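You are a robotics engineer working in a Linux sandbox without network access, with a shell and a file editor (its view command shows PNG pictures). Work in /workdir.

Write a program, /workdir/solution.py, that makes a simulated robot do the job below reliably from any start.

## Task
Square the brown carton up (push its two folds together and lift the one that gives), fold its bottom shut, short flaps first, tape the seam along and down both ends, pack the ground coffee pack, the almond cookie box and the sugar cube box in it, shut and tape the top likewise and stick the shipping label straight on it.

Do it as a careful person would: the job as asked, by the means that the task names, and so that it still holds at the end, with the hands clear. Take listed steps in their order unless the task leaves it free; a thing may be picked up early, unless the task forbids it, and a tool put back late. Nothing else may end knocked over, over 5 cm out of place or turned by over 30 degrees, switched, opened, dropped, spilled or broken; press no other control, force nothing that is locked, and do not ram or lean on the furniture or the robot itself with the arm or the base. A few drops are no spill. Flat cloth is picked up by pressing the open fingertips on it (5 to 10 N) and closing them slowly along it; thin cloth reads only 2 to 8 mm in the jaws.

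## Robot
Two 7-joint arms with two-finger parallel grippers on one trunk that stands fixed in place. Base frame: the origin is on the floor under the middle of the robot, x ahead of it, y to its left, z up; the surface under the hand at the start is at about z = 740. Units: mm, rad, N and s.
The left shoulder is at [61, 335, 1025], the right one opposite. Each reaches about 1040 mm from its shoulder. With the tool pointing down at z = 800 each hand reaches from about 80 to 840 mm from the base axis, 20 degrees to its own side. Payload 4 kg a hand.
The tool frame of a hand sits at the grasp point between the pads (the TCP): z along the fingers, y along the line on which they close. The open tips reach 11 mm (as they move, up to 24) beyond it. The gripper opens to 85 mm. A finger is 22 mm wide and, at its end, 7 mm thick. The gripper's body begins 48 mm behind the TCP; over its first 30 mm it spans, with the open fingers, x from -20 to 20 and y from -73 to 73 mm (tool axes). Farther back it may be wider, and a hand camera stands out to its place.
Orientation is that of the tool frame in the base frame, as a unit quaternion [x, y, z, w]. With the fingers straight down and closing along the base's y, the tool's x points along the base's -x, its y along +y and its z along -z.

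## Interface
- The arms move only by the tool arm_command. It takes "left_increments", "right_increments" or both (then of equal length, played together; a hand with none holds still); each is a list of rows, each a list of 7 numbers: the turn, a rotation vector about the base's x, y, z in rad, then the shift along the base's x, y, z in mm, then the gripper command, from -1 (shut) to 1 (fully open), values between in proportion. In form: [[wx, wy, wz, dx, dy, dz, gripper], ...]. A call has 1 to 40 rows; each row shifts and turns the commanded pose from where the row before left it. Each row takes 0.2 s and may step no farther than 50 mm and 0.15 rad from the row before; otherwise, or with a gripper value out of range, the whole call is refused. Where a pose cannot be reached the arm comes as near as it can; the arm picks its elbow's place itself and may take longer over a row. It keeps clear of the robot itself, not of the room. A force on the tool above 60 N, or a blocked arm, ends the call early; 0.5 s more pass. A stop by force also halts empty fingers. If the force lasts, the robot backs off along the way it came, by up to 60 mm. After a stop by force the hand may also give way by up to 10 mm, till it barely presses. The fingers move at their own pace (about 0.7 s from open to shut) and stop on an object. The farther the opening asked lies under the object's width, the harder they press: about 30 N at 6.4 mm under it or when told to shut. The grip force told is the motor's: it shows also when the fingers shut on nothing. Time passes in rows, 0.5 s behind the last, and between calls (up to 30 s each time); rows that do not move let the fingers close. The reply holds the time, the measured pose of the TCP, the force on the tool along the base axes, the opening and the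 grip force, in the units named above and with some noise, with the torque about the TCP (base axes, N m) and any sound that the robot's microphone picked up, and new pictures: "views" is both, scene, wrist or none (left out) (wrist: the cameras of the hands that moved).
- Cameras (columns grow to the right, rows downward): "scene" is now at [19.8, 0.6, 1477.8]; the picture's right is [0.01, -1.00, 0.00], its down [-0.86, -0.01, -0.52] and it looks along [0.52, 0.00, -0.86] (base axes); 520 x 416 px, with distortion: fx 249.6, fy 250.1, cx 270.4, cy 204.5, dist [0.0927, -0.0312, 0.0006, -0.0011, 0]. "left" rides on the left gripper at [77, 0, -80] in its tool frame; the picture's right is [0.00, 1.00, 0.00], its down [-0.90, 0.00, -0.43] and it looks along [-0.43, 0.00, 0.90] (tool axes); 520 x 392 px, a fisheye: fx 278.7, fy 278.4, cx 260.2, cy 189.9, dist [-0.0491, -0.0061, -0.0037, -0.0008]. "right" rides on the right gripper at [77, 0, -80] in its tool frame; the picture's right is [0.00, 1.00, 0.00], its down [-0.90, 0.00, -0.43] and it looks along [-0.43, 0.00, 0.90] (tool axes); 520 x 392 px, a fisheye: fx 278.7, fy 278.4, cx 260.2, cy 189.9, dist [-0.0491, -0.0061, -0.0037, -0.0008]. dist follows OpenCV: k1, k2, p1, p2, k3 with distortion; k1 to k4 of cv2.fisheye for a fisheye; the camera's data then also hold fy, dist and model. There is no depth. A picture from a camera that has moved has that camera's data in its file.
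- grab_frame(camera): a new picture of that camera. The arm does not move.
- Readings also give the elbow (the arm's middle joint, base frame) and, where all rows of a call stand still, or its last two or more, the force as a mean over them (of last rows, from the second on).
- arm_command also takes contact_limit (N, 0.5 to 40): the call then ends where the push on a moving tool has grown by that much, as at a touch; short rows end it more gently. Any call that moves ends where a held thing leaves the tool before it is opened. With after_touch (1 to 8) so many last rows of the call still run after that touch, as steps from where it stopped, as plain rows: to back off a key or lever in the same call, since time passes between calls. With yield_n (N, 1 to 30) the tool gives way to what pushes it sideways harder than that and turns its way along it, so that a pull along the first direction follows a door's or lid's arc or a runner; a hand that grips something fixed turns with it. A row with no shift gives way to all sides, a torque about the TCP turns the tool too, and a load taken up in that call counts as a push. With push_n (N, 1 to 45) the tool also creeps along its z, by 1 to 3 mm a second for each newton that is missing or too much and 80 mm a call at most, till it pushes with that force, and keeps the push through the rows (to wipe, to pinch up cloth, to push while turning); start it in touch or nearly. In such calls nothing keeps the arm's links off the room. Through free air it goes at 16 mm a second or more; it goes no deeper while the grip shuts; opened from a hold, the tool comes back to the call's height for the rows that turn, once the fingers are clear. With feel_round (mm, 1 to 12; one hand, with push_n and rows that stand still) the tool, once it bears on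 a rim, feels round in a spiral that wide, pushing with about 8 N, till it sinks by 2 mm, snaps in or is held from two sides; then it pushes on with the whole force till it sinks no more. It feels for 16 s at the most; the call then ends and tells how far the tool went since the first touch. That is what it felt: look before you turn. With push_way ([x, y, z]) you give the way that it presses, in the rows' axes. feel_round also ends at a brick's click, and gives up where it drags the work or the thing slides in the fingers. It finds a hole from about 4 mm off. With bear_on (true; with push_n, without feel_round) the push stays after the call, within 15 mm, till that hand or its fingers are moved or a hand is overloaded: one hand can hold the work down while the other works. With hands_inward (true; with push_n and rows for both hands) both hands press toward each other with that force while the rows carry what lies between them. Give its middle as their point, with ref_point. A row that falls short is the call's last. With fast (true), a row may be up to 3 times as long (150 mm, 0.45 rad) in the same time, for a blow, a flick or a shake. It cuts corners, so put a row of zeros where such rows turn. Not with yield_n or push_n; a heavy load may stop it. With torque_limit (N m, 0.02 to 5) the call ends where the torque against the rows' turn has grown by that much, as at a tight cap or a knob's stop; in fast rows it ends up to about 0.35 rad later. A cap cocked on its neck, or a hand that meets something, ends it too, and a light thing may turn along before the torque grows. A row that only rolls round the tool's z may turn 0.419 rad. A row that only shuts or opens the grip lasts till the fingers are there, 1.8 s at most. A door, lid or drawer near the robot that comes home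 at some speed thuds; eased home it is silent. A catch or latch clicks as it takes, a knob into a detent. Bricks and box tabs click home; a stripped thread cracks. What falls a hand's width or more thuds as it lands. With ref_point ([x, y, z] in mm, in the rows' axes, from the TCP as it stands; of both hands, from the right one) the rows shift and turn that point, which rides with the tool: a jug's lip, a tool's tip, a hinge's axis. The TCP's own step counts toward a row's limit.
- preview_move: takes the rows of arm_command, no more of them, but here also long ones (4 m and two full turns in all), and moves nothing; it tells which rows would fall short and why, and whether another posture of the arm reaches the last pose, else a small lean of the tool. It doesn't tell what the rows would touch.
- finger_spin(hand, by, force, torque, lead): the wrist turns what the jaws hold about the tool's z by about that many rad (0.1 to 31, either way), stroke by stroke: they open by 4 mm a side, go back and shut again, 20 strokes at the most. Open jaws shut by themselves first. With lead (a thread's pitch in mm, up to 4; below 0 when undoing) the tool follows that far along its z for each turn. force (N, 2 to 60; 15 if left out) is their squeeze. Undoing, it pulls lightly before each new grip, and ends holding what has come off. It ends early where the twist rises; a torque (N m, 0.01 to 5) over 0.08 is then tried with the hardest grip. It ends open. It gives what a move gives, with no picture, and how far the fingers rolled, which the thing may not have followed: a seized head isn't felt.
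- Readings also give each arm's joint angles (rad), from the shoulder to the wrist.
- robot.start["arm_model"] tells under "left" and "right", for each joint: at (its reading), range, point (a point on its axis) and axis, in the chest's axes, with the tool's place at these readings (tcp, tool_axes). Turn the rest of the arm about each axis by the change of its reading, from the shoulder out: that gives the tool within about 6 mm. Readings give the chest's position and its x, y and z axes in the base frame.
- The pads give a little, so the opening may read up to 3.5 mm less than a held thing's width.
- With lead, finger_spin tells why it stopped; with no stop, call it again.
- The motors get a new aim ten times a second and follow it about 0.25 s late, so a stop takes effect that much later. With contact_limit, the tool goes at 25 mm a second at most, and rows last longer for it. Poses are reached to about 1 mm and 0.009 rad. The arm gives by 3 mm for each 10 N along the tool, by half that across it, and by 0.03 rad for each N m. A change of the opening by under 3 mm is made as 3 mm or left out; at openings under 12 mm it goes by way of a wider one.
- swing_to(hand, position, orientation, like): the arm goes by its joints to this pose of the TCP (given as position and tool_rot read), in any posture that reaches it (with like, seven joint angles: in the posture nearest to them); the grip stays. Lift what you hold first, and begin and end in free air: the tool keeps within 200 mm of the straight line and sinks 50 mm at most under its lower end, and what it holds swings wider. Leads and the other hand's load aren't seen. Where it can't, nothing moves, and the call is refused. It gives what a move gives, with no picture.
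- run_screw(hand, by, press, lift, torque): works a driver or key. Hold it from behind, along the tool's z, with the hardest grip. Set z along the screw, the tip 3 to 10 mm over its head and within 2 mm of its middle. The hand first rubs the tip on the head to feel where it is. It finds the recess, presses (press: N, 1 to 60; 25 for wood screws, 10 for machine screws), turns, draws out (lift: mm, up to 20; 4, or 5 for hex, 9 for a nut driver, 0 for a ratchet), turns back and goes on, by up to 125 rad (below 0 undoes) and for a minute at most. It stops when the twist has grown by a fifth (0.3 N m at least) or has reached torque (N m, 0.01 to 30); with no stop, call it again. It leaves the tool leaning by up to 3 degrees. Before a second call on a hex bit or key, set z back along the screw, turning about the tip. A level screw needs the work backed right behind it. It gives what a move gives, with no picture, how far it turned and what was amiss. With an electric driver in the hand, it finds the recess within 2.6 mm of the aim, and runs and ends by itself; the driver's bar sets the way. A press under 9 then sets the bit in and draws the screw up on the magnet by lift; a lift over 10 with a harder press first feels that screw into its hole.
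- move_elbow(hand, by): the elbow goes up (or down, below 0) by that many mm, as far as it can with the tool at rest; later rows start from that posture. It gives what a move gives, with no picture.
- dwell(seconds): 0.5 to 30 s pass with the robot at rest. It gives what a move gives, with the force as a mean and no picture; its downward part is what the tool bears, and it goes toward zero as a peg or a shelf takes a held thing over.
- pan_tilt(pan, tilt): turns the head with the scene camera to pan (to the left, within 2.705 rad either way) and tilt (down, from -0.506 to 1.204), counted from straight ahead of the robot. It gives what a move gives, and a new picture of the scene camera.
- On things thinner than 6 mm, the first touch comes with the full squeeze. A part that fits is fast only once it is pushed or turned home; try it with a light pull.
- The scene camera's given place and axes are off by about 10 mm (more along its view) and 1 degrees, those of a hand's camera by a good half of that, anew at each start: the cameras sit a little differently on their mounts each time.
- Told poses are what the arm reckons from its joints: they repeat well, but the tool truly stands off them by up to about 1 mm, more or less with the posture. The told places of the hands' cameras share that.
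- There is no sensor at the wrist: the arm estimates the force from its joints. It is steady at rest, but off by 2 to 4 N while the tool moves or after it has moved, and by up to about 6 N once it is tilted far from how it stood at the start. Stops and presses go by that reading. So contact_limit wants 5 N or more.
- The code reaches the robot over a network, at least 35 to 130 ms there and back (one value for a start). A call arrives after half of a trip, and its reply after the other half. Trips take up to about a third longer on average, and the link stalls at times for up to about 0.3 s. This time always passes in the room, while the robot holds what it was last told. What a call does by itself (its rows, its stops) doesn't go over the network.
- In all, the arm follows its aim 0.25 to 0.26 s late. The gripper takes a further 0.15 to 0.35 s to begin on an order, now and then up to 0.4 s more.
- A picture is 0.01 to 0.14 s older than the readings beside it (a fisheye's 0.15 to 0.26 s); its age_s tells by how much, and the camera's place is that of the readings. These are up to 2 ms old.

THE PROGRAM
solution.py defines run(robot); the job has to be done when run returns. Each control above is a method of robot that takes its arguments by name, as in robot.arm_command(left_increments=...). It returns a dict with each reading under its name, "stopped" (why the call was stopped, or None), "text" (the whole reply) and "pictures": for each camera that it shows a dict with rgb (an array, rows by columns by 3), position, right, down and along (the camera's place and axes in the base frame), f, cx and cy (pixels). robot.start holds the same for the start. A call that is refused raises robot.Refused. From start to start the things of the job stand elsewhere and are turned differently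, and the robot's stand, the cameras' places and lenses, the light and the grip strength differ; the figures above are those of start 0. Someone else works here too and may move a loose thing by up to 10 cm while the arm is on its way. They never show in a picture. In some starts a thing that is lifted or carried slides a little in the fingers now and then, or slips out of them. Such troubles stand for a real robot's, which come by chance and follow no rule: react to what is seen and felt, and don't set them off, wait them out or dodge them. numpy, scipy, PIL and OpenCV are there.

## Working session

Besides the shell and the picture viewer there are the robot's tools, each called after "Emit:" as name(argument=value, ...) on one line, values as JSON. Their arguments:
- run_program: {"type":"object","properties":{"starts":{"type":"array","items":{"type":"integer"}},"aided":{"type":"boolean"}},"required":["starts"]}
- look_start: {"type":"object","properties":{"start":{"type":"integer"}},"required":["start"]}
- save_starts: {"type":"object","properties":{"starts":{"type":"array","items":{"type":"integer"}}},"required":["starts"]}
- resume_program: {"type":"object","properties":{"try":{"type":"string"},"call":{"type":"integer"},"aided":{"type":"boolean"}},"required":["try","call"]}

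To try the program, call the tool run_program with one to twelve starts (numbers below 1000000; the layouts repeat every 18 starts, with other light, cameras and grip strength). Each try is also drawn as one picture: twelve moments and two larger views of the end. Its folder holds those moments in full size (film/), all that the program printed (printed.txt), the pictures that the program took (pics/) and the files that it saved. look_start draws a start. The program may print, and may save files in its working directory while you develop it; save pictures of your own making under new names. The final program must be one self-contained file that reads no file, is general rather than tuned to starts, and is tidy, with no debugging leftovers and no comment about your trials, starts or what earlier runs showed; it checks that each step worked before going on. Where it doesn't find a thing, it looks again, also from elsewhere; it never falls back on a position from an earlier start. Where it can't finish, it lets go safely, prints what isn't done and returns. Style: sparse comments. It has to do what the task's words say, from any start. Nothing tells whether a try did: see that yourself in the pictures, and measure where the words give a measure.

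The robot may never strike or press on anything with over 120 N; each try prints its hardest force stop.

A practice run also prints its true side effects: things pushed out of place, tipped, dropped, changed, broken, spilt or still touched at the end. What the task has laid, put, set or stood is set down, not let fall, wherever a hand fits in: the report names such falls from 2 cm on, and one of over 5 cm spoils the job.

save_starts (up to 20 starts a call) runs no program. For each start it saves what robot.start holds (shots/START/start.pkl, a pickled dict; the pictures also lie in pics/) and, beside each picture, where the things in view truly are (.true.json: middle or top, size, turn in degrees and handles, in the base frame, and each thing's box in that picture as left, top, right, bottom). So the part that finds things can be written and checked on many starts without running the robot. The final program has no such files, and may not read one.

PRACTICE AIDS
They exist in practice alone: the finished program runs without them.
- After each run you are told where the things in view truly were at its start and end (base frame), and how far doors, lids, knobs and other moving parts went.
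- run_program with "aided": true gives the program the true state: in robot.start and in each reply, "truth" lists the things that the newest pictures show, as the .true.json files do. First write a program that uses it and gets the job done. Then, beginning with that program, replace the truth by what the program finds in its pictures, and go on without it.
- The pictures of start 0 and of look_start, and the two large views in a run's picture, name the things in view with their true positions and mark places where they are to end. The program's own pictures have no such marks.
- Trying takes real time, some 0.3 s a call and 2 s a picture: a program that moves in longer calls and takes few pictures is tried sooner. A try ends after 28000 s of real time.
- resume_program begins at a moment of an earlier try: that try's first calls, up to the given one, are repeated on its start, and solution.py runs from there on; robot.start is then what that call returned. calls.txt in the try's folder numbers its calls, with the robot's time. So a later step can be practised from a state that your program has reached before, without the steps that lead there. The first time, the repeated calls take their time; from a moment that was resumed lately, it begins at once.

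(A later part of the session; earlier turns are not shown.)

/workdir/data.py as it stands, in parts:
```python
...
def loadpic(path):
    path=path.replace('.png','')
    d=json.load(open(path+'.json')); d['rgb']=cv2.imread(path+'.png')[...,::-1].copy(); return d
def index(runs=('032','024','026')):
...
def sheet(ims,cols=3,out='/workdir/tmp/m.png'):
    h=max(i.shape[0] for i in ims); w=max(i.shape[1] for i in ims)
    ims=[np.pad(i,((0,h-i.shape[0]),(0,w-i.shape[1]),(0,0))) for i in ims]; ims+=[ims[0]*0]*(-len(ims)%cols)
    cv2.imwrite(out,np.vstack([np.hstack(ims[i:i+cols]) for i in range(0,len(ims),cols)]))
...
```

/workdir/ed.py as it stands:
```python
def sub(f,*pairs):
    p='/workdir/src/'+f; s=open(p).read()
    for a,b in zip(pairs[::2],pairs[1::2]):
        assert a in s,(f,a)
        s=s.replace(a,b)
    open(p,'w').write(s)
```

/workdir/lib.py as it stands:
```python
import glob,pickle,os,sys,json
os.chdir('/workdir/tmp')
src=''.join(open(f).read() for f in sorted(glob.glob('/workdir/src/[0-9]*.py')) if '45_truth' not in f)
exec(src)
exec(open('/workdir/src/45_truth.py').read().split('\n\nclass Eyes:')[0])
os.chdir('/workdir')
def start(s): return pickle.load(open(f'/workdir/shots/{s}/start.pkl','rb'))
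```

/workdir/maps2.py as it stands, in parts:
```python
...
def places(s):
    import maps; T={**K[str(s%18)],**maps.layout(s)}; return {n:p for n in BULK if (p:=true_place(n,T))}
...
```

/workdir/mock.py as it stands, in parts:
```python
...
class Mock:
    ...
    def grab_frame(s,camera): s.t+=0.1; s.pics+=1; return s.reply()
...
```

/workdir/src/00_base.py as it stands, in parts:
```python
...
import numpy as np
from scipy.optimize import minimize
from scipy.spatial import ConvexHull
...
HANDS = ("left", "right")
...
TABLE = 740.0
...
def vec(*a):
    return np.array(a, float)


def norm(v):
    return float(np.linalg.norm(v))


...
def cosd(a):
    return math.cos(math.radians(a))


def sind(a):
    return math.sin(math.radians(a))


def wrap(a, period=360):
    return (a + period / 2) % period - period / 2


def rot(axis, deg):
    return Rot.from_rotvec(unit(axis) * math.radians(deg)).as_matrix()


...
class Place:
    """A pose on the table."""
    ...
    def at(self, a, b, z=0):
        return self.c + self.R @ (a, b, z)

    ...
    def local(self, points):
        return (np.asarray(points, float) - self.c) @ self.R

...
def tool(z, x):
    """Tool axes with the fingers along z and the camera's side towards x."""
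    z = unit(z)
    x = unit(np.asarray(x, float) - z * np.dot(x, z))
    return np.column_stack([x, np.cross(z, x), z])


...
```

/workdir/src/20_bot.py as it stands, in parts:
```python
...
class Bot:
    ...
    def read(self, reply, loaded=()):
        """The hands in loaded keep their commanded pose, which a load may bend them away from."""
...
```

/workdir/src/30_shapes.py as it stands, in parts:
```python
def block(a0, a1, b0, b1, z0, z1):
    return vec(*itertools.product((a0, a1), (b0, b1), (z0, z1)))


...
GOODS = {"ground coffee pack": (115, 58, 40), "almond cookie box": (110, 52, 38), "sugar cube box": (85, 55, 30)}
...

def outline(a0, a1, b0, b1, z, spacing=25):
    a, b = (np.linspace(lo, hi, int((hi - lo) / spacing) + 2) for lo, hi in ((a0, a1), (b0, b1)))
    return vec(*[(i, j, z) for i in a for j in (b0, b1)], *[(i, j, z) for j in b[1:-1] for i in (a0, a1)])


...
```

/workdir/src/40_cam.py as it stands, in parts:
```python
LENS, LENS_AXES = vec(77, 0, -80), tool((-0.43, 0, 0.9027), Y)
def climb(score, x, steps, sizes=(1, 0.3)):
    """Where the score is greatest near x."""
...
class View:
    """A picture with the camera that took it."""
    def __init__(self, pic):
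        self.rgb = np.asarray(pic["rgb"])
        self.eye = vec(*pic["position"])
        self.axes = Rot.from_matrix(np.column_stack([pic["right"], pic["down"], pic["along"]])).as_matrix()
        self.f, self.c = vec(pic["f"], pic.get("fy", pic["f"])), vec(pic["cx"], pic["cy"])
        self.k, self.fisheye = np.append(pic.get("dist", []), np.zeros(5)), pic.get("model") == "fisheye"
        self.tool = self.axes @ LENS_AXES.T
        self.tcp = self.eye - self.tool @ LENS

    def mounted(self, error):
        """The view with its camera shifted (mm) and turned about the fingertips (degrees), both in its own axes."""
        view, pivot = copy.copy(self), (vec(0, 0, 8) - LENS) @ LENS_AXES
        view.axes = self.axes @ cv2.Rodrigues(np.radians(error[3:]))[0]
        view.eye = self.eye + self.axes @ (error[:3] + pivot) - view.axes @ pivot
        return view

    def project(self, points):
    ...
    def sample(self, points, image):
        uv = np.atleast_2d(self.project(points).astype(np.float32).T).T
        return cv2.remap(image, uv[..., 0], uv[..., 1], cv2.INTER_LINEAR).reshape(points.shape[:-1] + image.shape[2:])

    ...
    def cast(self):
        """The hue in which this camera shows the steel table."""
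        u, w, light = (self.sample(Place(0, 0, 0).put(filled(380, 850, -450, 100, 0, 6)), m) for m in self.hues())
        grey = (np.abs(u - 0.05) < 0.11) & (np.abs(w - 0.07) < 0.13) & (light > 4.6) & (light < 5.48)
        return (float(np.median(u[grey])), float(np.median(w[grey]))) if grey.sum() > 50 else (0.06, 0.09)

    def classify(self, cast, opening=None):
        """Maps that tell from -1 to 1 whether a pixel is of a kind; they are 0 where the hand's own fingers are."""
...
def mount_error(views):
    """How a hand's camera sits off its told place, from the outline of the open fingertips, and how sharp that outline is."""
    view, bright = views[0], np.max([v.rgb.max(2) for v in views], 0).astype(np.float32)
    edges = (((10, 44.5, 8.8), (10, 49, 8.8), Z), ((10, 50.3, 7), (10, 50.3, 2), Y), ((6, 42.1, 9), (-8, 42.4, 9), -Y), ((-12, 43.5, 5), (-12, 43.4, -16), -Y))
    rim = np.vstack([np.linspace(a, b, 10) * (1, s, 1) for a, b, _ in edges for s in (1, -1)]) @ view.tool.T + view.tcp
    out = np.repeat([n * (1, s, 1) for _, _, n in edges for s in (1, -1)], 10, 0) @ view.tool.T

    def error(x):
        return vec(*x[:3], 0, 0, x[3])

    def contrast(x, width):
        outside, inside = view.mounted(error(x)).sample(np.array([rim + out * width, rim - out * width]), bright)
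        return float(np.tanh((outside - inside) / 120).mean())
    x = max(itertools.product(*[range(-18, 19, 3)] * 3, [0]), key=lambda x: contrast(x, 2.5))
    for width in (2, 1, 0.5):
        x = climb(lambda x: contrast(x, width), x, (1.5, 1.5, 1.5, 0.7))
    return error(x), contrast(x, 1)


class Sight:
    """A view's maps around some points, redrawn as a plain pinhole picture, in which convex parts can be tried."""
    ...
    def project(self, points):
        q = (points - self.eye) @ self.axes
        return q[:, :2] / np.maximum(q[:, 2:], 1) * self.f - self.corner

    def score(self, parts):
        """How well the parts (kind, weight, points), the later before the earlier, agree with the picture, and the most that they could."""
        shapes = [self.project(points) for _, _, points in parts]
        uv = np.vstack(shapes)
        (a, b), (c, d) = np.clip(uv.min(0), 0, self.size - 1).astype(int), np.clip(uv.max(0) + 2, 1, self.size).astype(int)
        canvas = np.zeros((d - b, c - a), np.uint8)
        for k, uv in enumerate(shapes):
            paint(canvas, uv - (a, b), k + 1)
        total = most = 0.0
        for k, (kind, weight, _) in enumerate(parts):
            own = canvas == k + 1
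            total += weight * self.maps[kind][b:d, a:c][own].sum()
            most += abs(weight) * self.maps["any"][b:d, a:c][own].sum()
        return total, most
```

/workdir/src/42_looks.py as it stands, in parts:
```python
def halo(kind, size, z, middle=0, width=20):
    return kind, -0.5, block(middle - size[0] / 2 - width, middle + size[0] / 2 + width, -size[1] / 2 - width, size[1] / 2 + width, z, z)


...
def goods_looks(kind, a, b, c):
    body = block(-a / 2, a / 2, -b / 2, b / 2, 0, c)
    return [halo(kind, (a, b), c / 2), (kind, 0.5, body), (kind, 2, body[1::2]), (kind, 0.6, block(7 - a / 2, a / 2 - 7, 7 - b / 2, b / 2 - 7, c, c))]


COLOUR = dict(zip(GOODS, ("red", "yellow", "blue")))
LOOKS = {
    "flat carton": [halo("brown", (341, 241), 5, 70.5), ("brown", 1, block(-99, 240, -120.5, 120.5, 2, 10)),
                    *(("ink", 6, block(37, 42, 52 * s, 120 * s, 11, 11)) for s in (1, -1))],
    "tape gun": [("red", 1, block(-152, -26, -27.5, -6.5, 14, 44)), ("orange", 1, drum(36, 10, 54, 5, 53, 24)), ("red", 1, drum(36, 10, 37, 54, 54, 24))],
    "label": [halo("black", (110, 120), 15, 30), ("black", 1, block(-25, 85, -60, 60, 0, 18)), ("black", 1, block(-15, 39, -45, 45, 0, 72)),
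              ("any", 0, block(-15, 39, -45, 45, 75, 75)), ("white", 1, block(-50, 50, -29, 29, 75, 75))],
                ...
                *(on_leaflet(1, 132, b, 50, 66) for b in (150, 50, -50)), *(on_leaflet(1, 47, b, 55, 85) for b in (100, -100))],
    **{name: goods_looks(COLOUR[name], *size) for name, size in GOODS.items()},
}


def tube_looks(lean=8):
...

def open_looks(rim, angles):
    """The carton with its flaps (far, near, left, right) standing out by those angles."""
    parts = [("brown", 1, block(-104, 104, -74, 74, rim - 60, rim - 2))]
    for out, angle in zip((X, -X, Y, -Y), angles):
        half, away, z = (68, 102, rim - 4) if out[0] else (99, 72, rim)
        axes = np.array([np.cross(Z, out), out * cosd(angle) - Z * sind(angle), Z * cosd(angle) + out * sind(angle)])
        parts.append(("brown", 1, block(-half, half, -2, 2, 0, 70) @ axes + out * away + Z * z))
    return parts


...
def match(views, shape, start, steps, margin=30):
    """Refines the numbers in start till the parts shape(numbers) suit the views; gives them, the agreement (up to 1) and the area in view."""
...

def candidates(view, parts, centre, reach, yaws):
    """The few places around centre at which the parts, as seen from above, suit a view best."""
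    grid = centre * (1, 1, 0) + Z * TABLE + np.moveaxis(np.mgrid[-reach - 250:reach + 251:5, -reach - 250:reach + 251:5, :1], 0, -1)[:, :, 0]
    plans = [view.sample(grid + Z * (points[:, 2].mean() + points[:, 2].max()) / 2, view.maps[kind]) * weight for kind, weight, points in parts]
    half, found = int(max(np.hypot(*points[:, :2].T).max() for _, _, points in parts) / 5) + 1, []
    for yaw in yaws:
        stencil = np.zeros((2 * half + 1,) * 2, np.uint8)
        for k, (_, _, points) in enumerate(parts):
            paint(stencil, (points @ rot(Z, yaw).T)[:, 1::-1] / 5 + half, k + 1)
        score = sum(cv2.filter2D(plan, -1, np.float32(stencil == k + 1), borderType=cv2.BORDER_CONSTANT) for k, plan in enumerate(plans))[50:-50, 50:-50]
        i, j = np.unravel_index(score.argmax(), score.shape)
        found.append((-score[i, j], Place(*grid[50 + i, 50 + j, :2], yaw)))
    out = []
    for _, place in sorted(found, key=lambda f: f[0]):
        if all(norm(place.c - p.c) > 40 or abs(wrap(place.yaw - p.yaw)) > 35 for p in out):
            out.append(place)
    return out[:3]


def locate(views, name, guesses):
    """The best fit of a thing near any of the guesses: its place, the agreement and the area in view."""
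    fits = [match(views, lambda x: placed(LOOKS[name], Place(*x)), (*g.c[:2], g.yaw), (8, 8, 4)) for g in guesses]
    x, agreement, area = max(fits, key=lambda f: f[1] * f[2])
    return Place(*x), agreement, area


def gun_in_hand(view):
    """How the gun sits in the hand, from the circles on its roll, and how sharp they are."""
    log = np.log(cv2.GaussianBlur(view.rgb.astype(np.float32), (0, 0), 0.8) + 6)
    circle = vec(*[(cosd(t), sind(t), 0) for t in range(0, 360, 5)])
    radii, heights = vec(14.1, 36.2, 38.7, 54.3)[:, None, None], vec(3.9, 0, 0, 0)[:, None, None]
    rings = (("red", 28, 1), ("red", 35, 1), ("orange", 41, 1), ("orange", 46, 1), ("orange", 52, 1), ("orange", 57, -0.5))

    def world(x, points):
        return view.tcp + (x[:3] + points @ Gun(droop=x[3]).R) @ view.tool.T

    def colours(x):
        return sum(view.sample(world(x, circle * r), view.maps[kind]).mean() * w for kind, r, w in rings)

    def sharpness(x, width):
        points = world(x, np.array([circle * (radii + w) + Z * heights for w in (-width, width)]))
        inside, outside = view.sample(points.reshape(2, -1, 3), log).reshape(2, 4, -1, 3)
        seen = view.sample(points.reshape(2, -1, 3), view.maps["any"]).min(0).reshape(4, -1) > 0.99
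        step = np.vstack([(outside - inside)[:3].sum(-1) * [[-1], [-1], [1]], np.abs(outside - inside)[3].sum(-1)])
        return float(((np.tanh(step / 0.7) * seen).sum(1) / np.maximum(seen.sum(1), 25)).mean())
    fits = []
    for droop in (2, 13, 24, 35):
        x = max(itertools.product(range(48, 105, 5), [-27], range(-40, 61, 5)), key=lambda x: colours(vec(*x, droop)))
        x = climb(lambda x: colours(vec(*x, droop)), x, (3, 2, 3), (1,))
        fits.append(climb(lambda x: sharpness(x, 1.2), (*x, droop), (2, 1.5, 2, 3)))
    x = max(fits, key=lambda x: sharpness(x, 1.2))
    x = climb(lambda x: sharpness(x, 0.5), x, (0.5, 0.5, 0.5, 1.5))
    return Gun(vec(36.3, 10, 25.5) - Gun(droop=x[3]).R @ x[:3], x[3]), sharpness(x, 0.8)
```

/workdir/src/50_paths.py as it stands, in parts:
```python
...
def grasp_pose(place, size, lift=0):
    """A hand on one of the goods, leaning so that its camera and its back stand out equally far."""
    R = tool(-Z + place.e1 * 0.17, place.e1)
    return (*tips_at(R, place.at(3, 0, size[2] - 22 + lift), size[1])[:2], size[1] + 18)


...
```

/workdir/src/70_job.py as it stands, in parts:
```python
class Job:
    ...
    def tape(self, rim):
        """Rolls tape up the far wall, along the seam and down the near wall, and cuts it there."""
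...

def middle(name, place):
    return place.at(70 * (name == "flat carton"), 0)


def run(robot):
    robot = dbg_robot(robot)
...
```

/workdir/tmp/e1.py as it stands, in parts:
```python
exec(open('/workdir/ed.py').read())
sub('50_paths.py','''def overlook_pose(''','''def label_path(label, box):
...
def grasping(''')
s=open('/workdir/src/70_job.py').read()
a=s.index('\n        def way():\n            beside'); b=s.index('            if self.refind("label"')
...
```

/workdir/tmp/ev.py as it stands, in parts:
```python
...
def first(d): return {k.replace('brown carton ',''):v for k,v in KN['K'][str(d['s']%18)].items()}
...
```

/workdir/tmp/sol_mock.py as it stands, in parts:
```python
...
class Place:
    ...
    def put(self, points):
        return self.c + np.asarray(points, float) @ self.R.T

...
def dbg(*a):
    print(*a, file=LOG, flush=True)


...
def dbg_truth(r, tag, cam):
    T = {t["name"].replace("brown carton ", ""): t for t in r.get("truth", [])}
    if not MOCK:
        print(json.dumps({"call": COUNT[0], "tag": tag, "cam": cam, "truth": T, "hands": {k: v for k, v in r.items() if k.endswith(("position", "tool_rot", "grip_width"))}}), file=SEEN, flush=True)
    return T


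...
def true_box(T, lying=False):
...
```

```bash
cd /workdir; ls runs/032_start2 runs/032_start2/film | tr '\n' ' '; python3 - <<'E'
exec(open('/workdir/data.py').read())
D=index(('032',))
print(sorted(set(k for d in D for k in d['truth'])))
L=[d for d in D if d['s'] in (2,6) and re.match('peek cut|peek down|carton shut',d['tag']) and (d['cam']=='right' or d['tag']=='peek cut')]
print([(d['s'],d['tag']) for d in L])
E
./tl 032_start2 9 | tail -16; ./tl 032_start6 4 | tail -14
```

```text
runs/032_start2: calls.txt film film.png log.txt pics printed.txt seen.jsonl solution.py stage0.txt stage1.txt stage10.txt stage11.txt stage2.txt stage3.txt stage4.txt stage5.txt stage6.txt stage7.txt stage8.txt stage9.txt  runs/032_start2/film: 00_0s.png 01_56s.png 02_111s.png 03_157s.png 04_230s.png 05_295s.png 06_360s.png 07_432s.png 08_495s.png 09_511s.png 10_568s.png 11_618s.png ['almond cookie box', 'back bottom flap', 'back top flap', 'back wall', 'brown carton', 'carton leaflet', 'front bottom flap', 'front top flap', 'ground coffee pack', 'inside', 'label feeder', 'left bottom flap', 'left top flap', 'left wall', 'red napkin', 'red tape gun', 'right bottom flap', 'right top flap', 'right wall', 'shipping label', 'sugar cube box']
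[(2, 'peek cut'), (2, 'carton shut, bottom up'), (2, 'peek cut'), (2, 'carton shut'), (2, 'carton shut'), (6, 'peek cut'), (6, 'carton shut, bottom up'), (6, 'peek cut'), (6, 'carton shut'), (6, 'carton shut')]
t=488  427,-170,1061 F0,-1,3 w22 heard=rip, rip
   roller 2.7 1.5 116.5 lean -12.6  aim 0.0 113.1  F [-0.2 -0.7  2.9]
t=495  235,-286,1006 F-1,-2,-2 w22 heard=rip, rip, rip, rip
   roller -95.6 -0.5 113.8 lean -51.4  aim -96.0 113.1  F [-1.5 -1.2 -2.2]
   roller -117.5 -2.1 104.0 lean -51.2  aim -117.0 104.0  F [-1.6 -0.3 -5.1]
   roller -112.5 -1.8 102.9 lean -50.8  aim -110.0 104.0  F [-3.1 -1.  -4.5]
   roller -110.6 -1.5 101.5 lean -50.3  aim -106.0 104.0  F [-5.2 -1.  -5.2]
   roller -110.4 -2.1 72.2 lean -50.3  aim -106.0 75.0  F [-4.2 -1.  -4.4]
   NO RIP down the near end
   roller -110.6 -1.2 45.4 lean -50.3  aim -106.0 48.0  F [-4.7 -0.9 -4.7]
   NO RIP down the near end
   roller -110.2 -1.6 46.5 lean -45.3  aim -106.0 49.0  F [-3.6 -0.5 -7.4]
t=509  248,-279,966 F-3,-4,-7 w22 heard=snap
   roller -110.8 -1.8 51.7 lean -41.1  aim -106.0 54.0  F [-4.7 -1.4 -7.4]
   roller -136.6 -1.6 54.5 lean -38.0  aim -135.0 55.0  F [-0.1  0.2 -5.5]
   roller -80.7 -169.8 130.1 lean -25.0  aim -80.0 130.0  F [-0.5 -0.8 -6.7]
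   roller 4.4 0.9 185.7 lean -13.1  aim 0.0 181.6  F [0.7 1.1 5.7]
t=216  298,-256,1069 F-1,2,1 w22 heard=rip, rip, rip, rip
   roller -95.2 -0.0 182.2 lean -51.7  aim -96.0 181.6  F [-0.5  1.9  0.8]
   roller -118.3 0.3 167.2 lean -50.7  aim -117.0 170.0  F [-0.2  2.5 -3.8]
   roller -115.5 1.2 164.3 lean -49.7  aim -110.0 170.0  F [-3.   2.2 -3.2]
   roller -114.4 1.2 136.3 lean -50.0  aim -110.0 141.0  F [-2.3  2.5 -2.4]
   NO RIP down the near end
   roller -113.9 0.7 109.5 lean -50.0  aim -110.0 114.0  F [-3.9  0.7 -2.2]
   NO RIP down the near end
   roller -113.9 1.1 111.6 lean -45.1  aim -110.0 115.0  F [-0.5  2.8 -3.6]
t=229  307,-254,1024 F-4,1,-4 w22 heard=snap
   roller -114.5 1.0 116.1 lean -41.0  aim -110.0 120.0  F [-3.9  1.7 -3.6]
   roller -136.0 0.0 119.1 lean -37.9  aim -135.0 121.0  F [-0.5  0.3 -2.7]
   roller -79.9 -169.5 194.6 lean -25.3  aim -80.0 196.0  F [-0.5  1.5 -3.8]
```

```bash
cd /workdir; python3 - <<'E'
exec(open('/workdir/data.py').read())
D=index(('032',)); ims=[]
for s in (2,6,12,13,15,1):
  for st,rim in (('carton shut, bottom up',176),('carton shut',110)):
    L=[d for d in D if d['s']==s and d['tag']==st and d['cam']=='scene']
    if len(L)<2: continue
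    d=L[1]; T=true_box(d['truth']); v=View(loadpic(d['pic']))
    if T is None: continue
    b,z=np.meshgrid(np.arange(100,-100,-1.),np.arange(rim+50,rim-110,-1.))
    im=v.sample(T.put(np.dstack([0*b-104,b,z])),v.rgb)[...,::-1].copy(); im=cv2.resize(im,None,fx=1.25,fy=1.25)
    cv2.putText(im,'%d %d'%(s,rim),(3,14),0,0.5,(0,255,0),1); ims.append(im)
sheet(ims,6)
E
```

```text
(no output)
```

View /workdir/tmp/m.png

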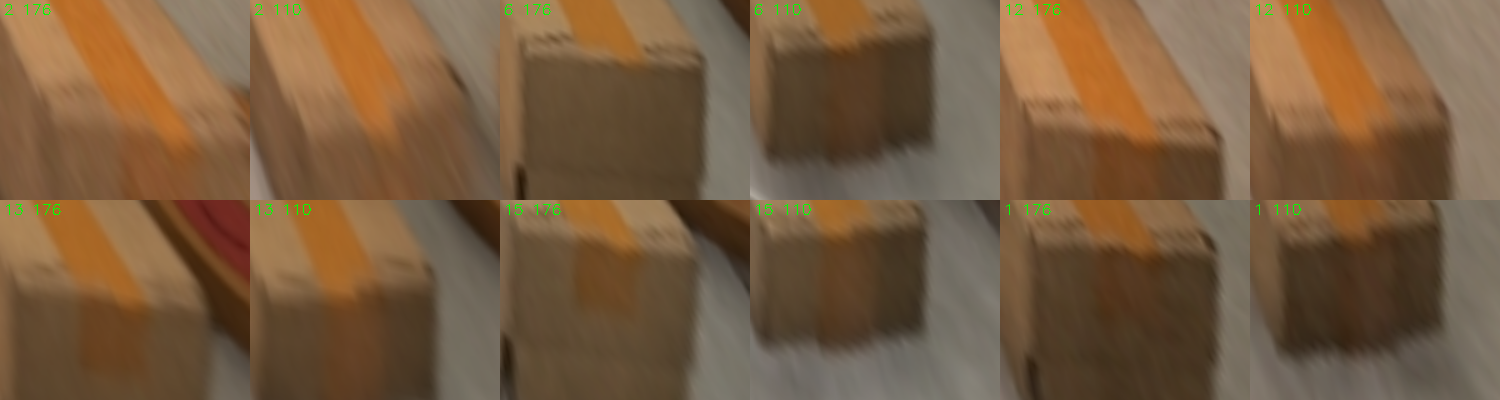

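```bash
cd /workdir; cp -r src tmp/src_before_eyes; python3 - <<'E'
exec(open('/workdir/ed.py').read())
sub('40_cam.py',
'''        """How well the parts (kind, weight, points), the later before the earlier, agree with the picture, and the most that they could."""''',
'''        """How well the parts (kind, weight, points), the later before the earlier, agree with the picture; their area in view; their whole area."""''',
'''        total = most = 0.0
        for k, (kind, weight, _) in enumerate(parts):
            own = canvas == k + 1
            total += weight * self.maps[kind][b:d, a:c][own].sum()
            most += abs(weight) * self.maps["any"][b:d, a:c][own].sum()
        return total, most
''','''        sums = np.zeros(3)
        for k, (kind, weight, _) in enumerate(parts):
            own = canvas == k + 1
            sums += weight * self.maps[kind][b:d, a:c][own].sum(), abs(weight) * self.maps["any"][b:d, a:c][own].sum(), abs(weight) * own.sum()
        return sums
''',
'''        self.tcp = self.eye - self.tool @ LENS
''','''        self.tcp = self.eye - self.tool @ LENS
        self.maps = {}
''')
s=open('src/42_looks.py').read()
i=s.index('def open_looks'); j=s.index('def candidates')
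s=s[:i]+'''def open_looks(rim, far, near, splay, skew):
    """The open carton; its short flaps stand out by the angles far and near, its long ones by splay, give or take skew."""
    parts = [("brown", 1, block(-104, 104, -74, 74, rim - 60, rim - 2))]
    for out, angle in zip((X, -X, Y, -Y), (far, near, splay + skew, splay - skew)):
        half, away, z = (68, 102, rim - 4) if out[0] else (99, 72, rim)
        axes = np.array([np.cross(Z, out), out * cosd(angle) - Z * sind(angle), Z * cosd(angle) + out * sind(angle)])
        parts.append(("brown", 1, block(-half, half, -2, 2, 0, 70) @ axes + out * away + Z * z))
    return parts


def shut_looks(top, taped):
    """The shut carton; its seam is a dark line or lies under tape."""
    seam = ("orange", 0.5, block(-104, 104, -24, 24, top, top)) if taped else ("ink", 8, block(-98, 98, -0.8, 0.8, top, top))
    return [halo("brown", (208, 148), top, 0, 12), ("any", 0, block(-108, 108, -78, 78, 0, top - 60)), ("brown", 1, block(-104, 104, -74, 74, top - 90, top)), seam]


def label_looks(z):
    return [halo("white", (100, 58), z, 0, 10), ("white", 0.3, block(-50, 50, -29, 29, z, z))[:3], ("white", 1, block(-50, 50, -29, 29, z, z)),
            ("white", 0.2, block(-45, 45, -25, 25, z, z))]


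def placed(parts, place, shear=0, lift=0):
    return [(kind, weight, place.put(points + np.outer(points[:, 1], X * sind(shear)) + Z * lift)) for kind, weight, points in parts]


def match(views, shape, start, steps, margin=30):
    """Refines the numbers in start till the parts shape(numbers) suit the views; gives them and the agreement, up to 1."""
    start, steps = np.asarray(start, float), np.asarray(steps, float)
    around = (np.vstack([points for _, _, points in shape(start)])[:, None] + margin * block(-1, 1, -1, 1, 0, 0)).reshape(-1, 3)

    def score(x):
        parts = shape(x)
        return np.sum([sight.score(parts) for sight in sights], 0)
    x = start
    for coarse in (3, 1):
        sights = [Sight(view, around, coarse) for view in views]
        stiff = 3e-4 * score(start)[1]
        x = climb(lambda x: score(x)[0] - stiff * (((x - start) / steps)**2).sum(), x, steps * coarse / 3)
    total, seen, whole = score(x)
    return x, total / max(seen, 0.4 * whole / len(views), 1)


'''.replace('("white", 0.3, block(-50, 50, -29, 29, z, z))[:3], ','').replace('''z, z)),
            ("white", 0.2''','''z, z)), ("white", 0.2''')+s[j:]
i=s.index('def locate'); j=s.index('def gun_in_hand')
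s=s[:i]+'''def locate(views, parts, guesses):
    """The fits (agreement, place) of the parts near the guesses, the best first."""
    fits = [match(views, lambda x: placed(parts, Place(*x)), (*g.c[:2], g.yaw), (8, 8, 4)) for g in guesses]
    return [(agreement, Place(*x)) for x, agreement in sorted(fits, key=lambda f: -f[1])]


'''+s[j:]
open('src/42_looks.py','w').write(s)
E
cat > src/44_eyes.py <<'E'


class Eyes:
    """Finds things in the cameras' pictures. Where a thing isn't seen, the answer is None."""

    def __init__(self, bot):
        self.bot = bot
        self.error, self.cast = {"scene": np.zeros(6)}, {}
        self.samples = {h: [View(bot.last["pictures"][h])] for h in HANDS}
        self.overview, self.rough = None, {}

    def grab(self, cam):
        reply = self.bot.robot.grab_frame(camera=cam)
        dbg_truth(reply, dbg_tag(), cam, self.bot)
        return View(reply["pictures"][cam])

    def calibrate(self, h, view):
        """Learns from the first few pictures of the open hand how its camera sits and how it shows colours."""
        if len(self.samples[h]) < 5 and self.bot.width[h] > 84:
            self.samples[h].append(view)
            self.error[h] = mount_error(self.samples[h])
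            self.cast[h] = np.median([v.cast() for v in self.samples[h]], 0)
            dbg("   mount", h, self.error[h], self.cast[h])

    def view(self, cam):
        view = self.grab(cam)
        if cam in HANDS:
            self.calibrate(cam, view)
        return view.mounted(self.error[cam]).classify(self.cast.setdefault(cam, view.cast()), self.bot.width.get(cam))

    def sightings(self, view, name):
        """Where on the table the head's camera seems to see a thing."""
        centre, reach = (vec(900, -200, 0), 350) if name == "leaflet" else (vec(720, -150, 0), 520)
        return [place for agreement, place in locate([view], LOOKS[name], candidates(view, LOOKS[name], centre, reach, YAWS[name])) if agreement > 0.3]

    def survey(self):
        for h in HANDS:
            self.view(h)
        self.overview = self.view("scene")
        self.rough = {name: place for name in LOOKS for place in self.sightings(self.overview, name)[:1]}
        return dict(self.rough)

    def align(self, places):
        """Corrects the head's camera by the places that the hands' cameras found, and gives the leaflet's place as it then shows."""
        pairs = [(middle(n, self.rough[n]), middle(n, p)) for n, p in places.items() if n in self.rough and n != "leaflet"]
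        rough, exact = np.moveaxis(vec(*pairs) + Z * 25, 1, 0)
        pixels = self.overview.project(rough)

        def misfit(error):
            return np.append((self.overview.mounted(error).project(exact) - pixels) / 0.7, error / (8, 8, 15, 1, 1, 1))
        self.error["scene"] = least_squares(misfit, np.zeros(6), loss="cauchy", f_scale=2).x
        dbg("   scene", self.error["scene"], "%.1f" % np.abs(misfit(self.error["scene"])[:-6]).max())
        return next(iter(self.sightings(self.overview.mounted(self.error["scene"]), "leaflet")), None)

    def search(self, name):
        """Yields the sightings of a thing as the head looks this way and that."""
        for pan, tilt in ((0, 1.03), (-0.5, 0.9), (0.5, 0.9), (0, 0.7)):
            self.bot.read(self.bot.robot.pan_tilt(pan=pan, tilt=tilt), HANDS)
            yield from self.sightings(self.view("scene"), name)[:2]

    def find(self, name, guess, cams):
        """The place of a thing that lies within a good hand's width of the guess."""
        views, parts = [self.view(cam) for cam in cams], LOOKS[name]
        agreement, place = locate(views, parts, [guess, *(c for view in views for c in candidates(view, parts, guess.c, 130, YAWS[name]))])[0]
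        dbg_found(self.bot, name, place, agreement)
        if name in GOODS:
            place = place.moved(0, 0, 180 * round((guess.yaw - place.yaw) / 180))
        return Place(*place.c[:2], guess.yaw + wrap(place.yaw - guess.yaw)) if agreement > 0.45 else None

    def carton(self, cam, guess, looks, *free):
        """The carton's place; looks makes its parts from the free numbers, each given as (usual value, spread)."""
        view, (values, spreads) = self.view(cam), np.reshape(free, (-1, 2)).T

        def fit(g):
            return match([view], lambda x: placed(looks(*x[4:]), Place(*x[:3]), x[3]), (*g.c[:2], g.yaw, 0, *values), (8, 8, 4, 2, *spreads), 50)
        x, agreement = fit(guess)
        if agreement < 0.7:
            others = map(fit, candidates(view, looks(*values), guess.c, 120, guess.yaw + np.arange(-30, 31, 10)))
            x, agreement = max([(x, agreement + 0.05), *others], key=lambda f: f[1])
        dbg_carton(self.bot, guess, x, agreement)
        return Place(*x[:3]) if agreement > 0.55 else None

    def slip(self, h, name):
        """How far the middle of one of the goods has slid in the hand (tool axes), and how far its lower end hangs."""
        view, size = self.view(h), GOODS[name]
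        p, R, _ = grasp_pose(Place(0, 0, 0), size)
        centre = Z * size[2] / 2

        def shape(x):
            moved = [(kind, weight, (points - centre) @ rot(Y, x[3]).T + x[:3] + centre + Z * TABLE) for kind, weight, points in LOOKS[name]]
            return [(kind, weight, view.tcp + (points - p) @ R @ view.tool.T) for kind, weight, points in moved]
        x, agreement = max((match([view], shape, (0, 0, z, 0), (8, 1, 4, 8)) for z in (0, -10)), key=lambda f: f[1])
        dbg_held(self.bot, h, name, x, agreement)
        return (x[:3] @ R, size[0] / 2 * abs(sind(x[3]))) if agreement > 0.3 else None

    def stowed(self, h, name, place, level):
        """Tells whether one of the goods lies at about that place, so high over the table."""
        agreement, found = locate([self.view(h)], [(kind, weight, points + Z * level) for kind, weight, points in LOOKS[name]], [place])[0]
        dbg("   stowed q %.2f" % agreement, place.local(found.c)[:2], "%.1f" % (found.yaw - place.yaw))
        return agreement > 0.3 and norm(found.c - place.c) < 35

    def label(self, guess, z):
        """The place of the label, which is about z over the table, under the right hand's camera."""
        x, agreement = match([self.view("right")], lambda x: placed(label_looks(x[3]), Place(*x[:3])), (*guess.c[:2], guess.yaw, z), (8, 8, 4, 8))
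        dbg_found(self.bot, "label", Place(*x[:3]), agreement, x[3] - z)
        return Place(*x[:3]) if agreement > 0.3 else None

    def gun(self):
        gun, sharpness = gun_in_hand(self.view("right"))
        dbg_gun(self.bot, gun, sharpness)
        return gun if sharpness > 0.55 else None
E
python3 - <<'E'
exec(open('/workdir/ed.py').read())
sub('00_base.py','import minimize','import least_squares, minimize')
sub('40_cam.py','''from the outline of the open fingertips, and how sharp that outline is."""''','''from the outline of the open fingertips."""''','    return error(x), contrast(x, 1)\n','    return error(x)\n')
sub('42_looks.py','''    **{name: goods_looks(COLOUR[name], *size) for name, size in GOODS.items()},
}
''','''    **{name: goods_looks(COLOUR[name], *size) for name, size in GOODS.items()},
}
YAWS = {name: range(-72, 73, 8) if name in ("label", "leaflet") else range(0, 180 if name in GOODS else 360, 10) for name in LOOKS}
''')
sub('30_shapes.py','''def outline(''','''def middle(name, place):
    return place.at(70 * (name == "flat carton"), 0)


def outline(''')
sub('70_job.py','''def middle(name, place):
    return place.at(70 * (name == "flat carton"), 0)


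''','')
E
grep -n "def true_place" -A12 src/45_truth.py | head -3; sed -n 70,100p mock.py
```

```text
3:def true_place(name, T):
4-    if name == "flat carton":
5-        t = T.get("brown carton")
    def dwell(s,seconds): s.t+=seconds; return s.reply()
    def __getattr__(s,n): return lambda **k: s.reply()
if __name__=='__main__':
    for n in map(int,sys.argv[2:]):
        os.makedirs(f'/workdir/tmp/mock{n}',exist_ok=True); os.chdir(f'/workdir/tmp/mock{n}'); t=time.time()
        sp=importlib.util.spec_from_file_location('sol','/workdir/tmp/sol_mock.py'); m=importlib.util.module_from_spec(sp); sp.loader.exec_module(m)
        r=Mock(n,m); m.run(r); print('start %d t=%.0f calls=%d cpu=%.0f'%(n,r.t,r.n,time.time()-t),' '.join(r.swings),'\n    ','; '.join('%s %s %.0f'%(*k,v) for k,v in list(r.notes.items())[:5]),flush=True)
```

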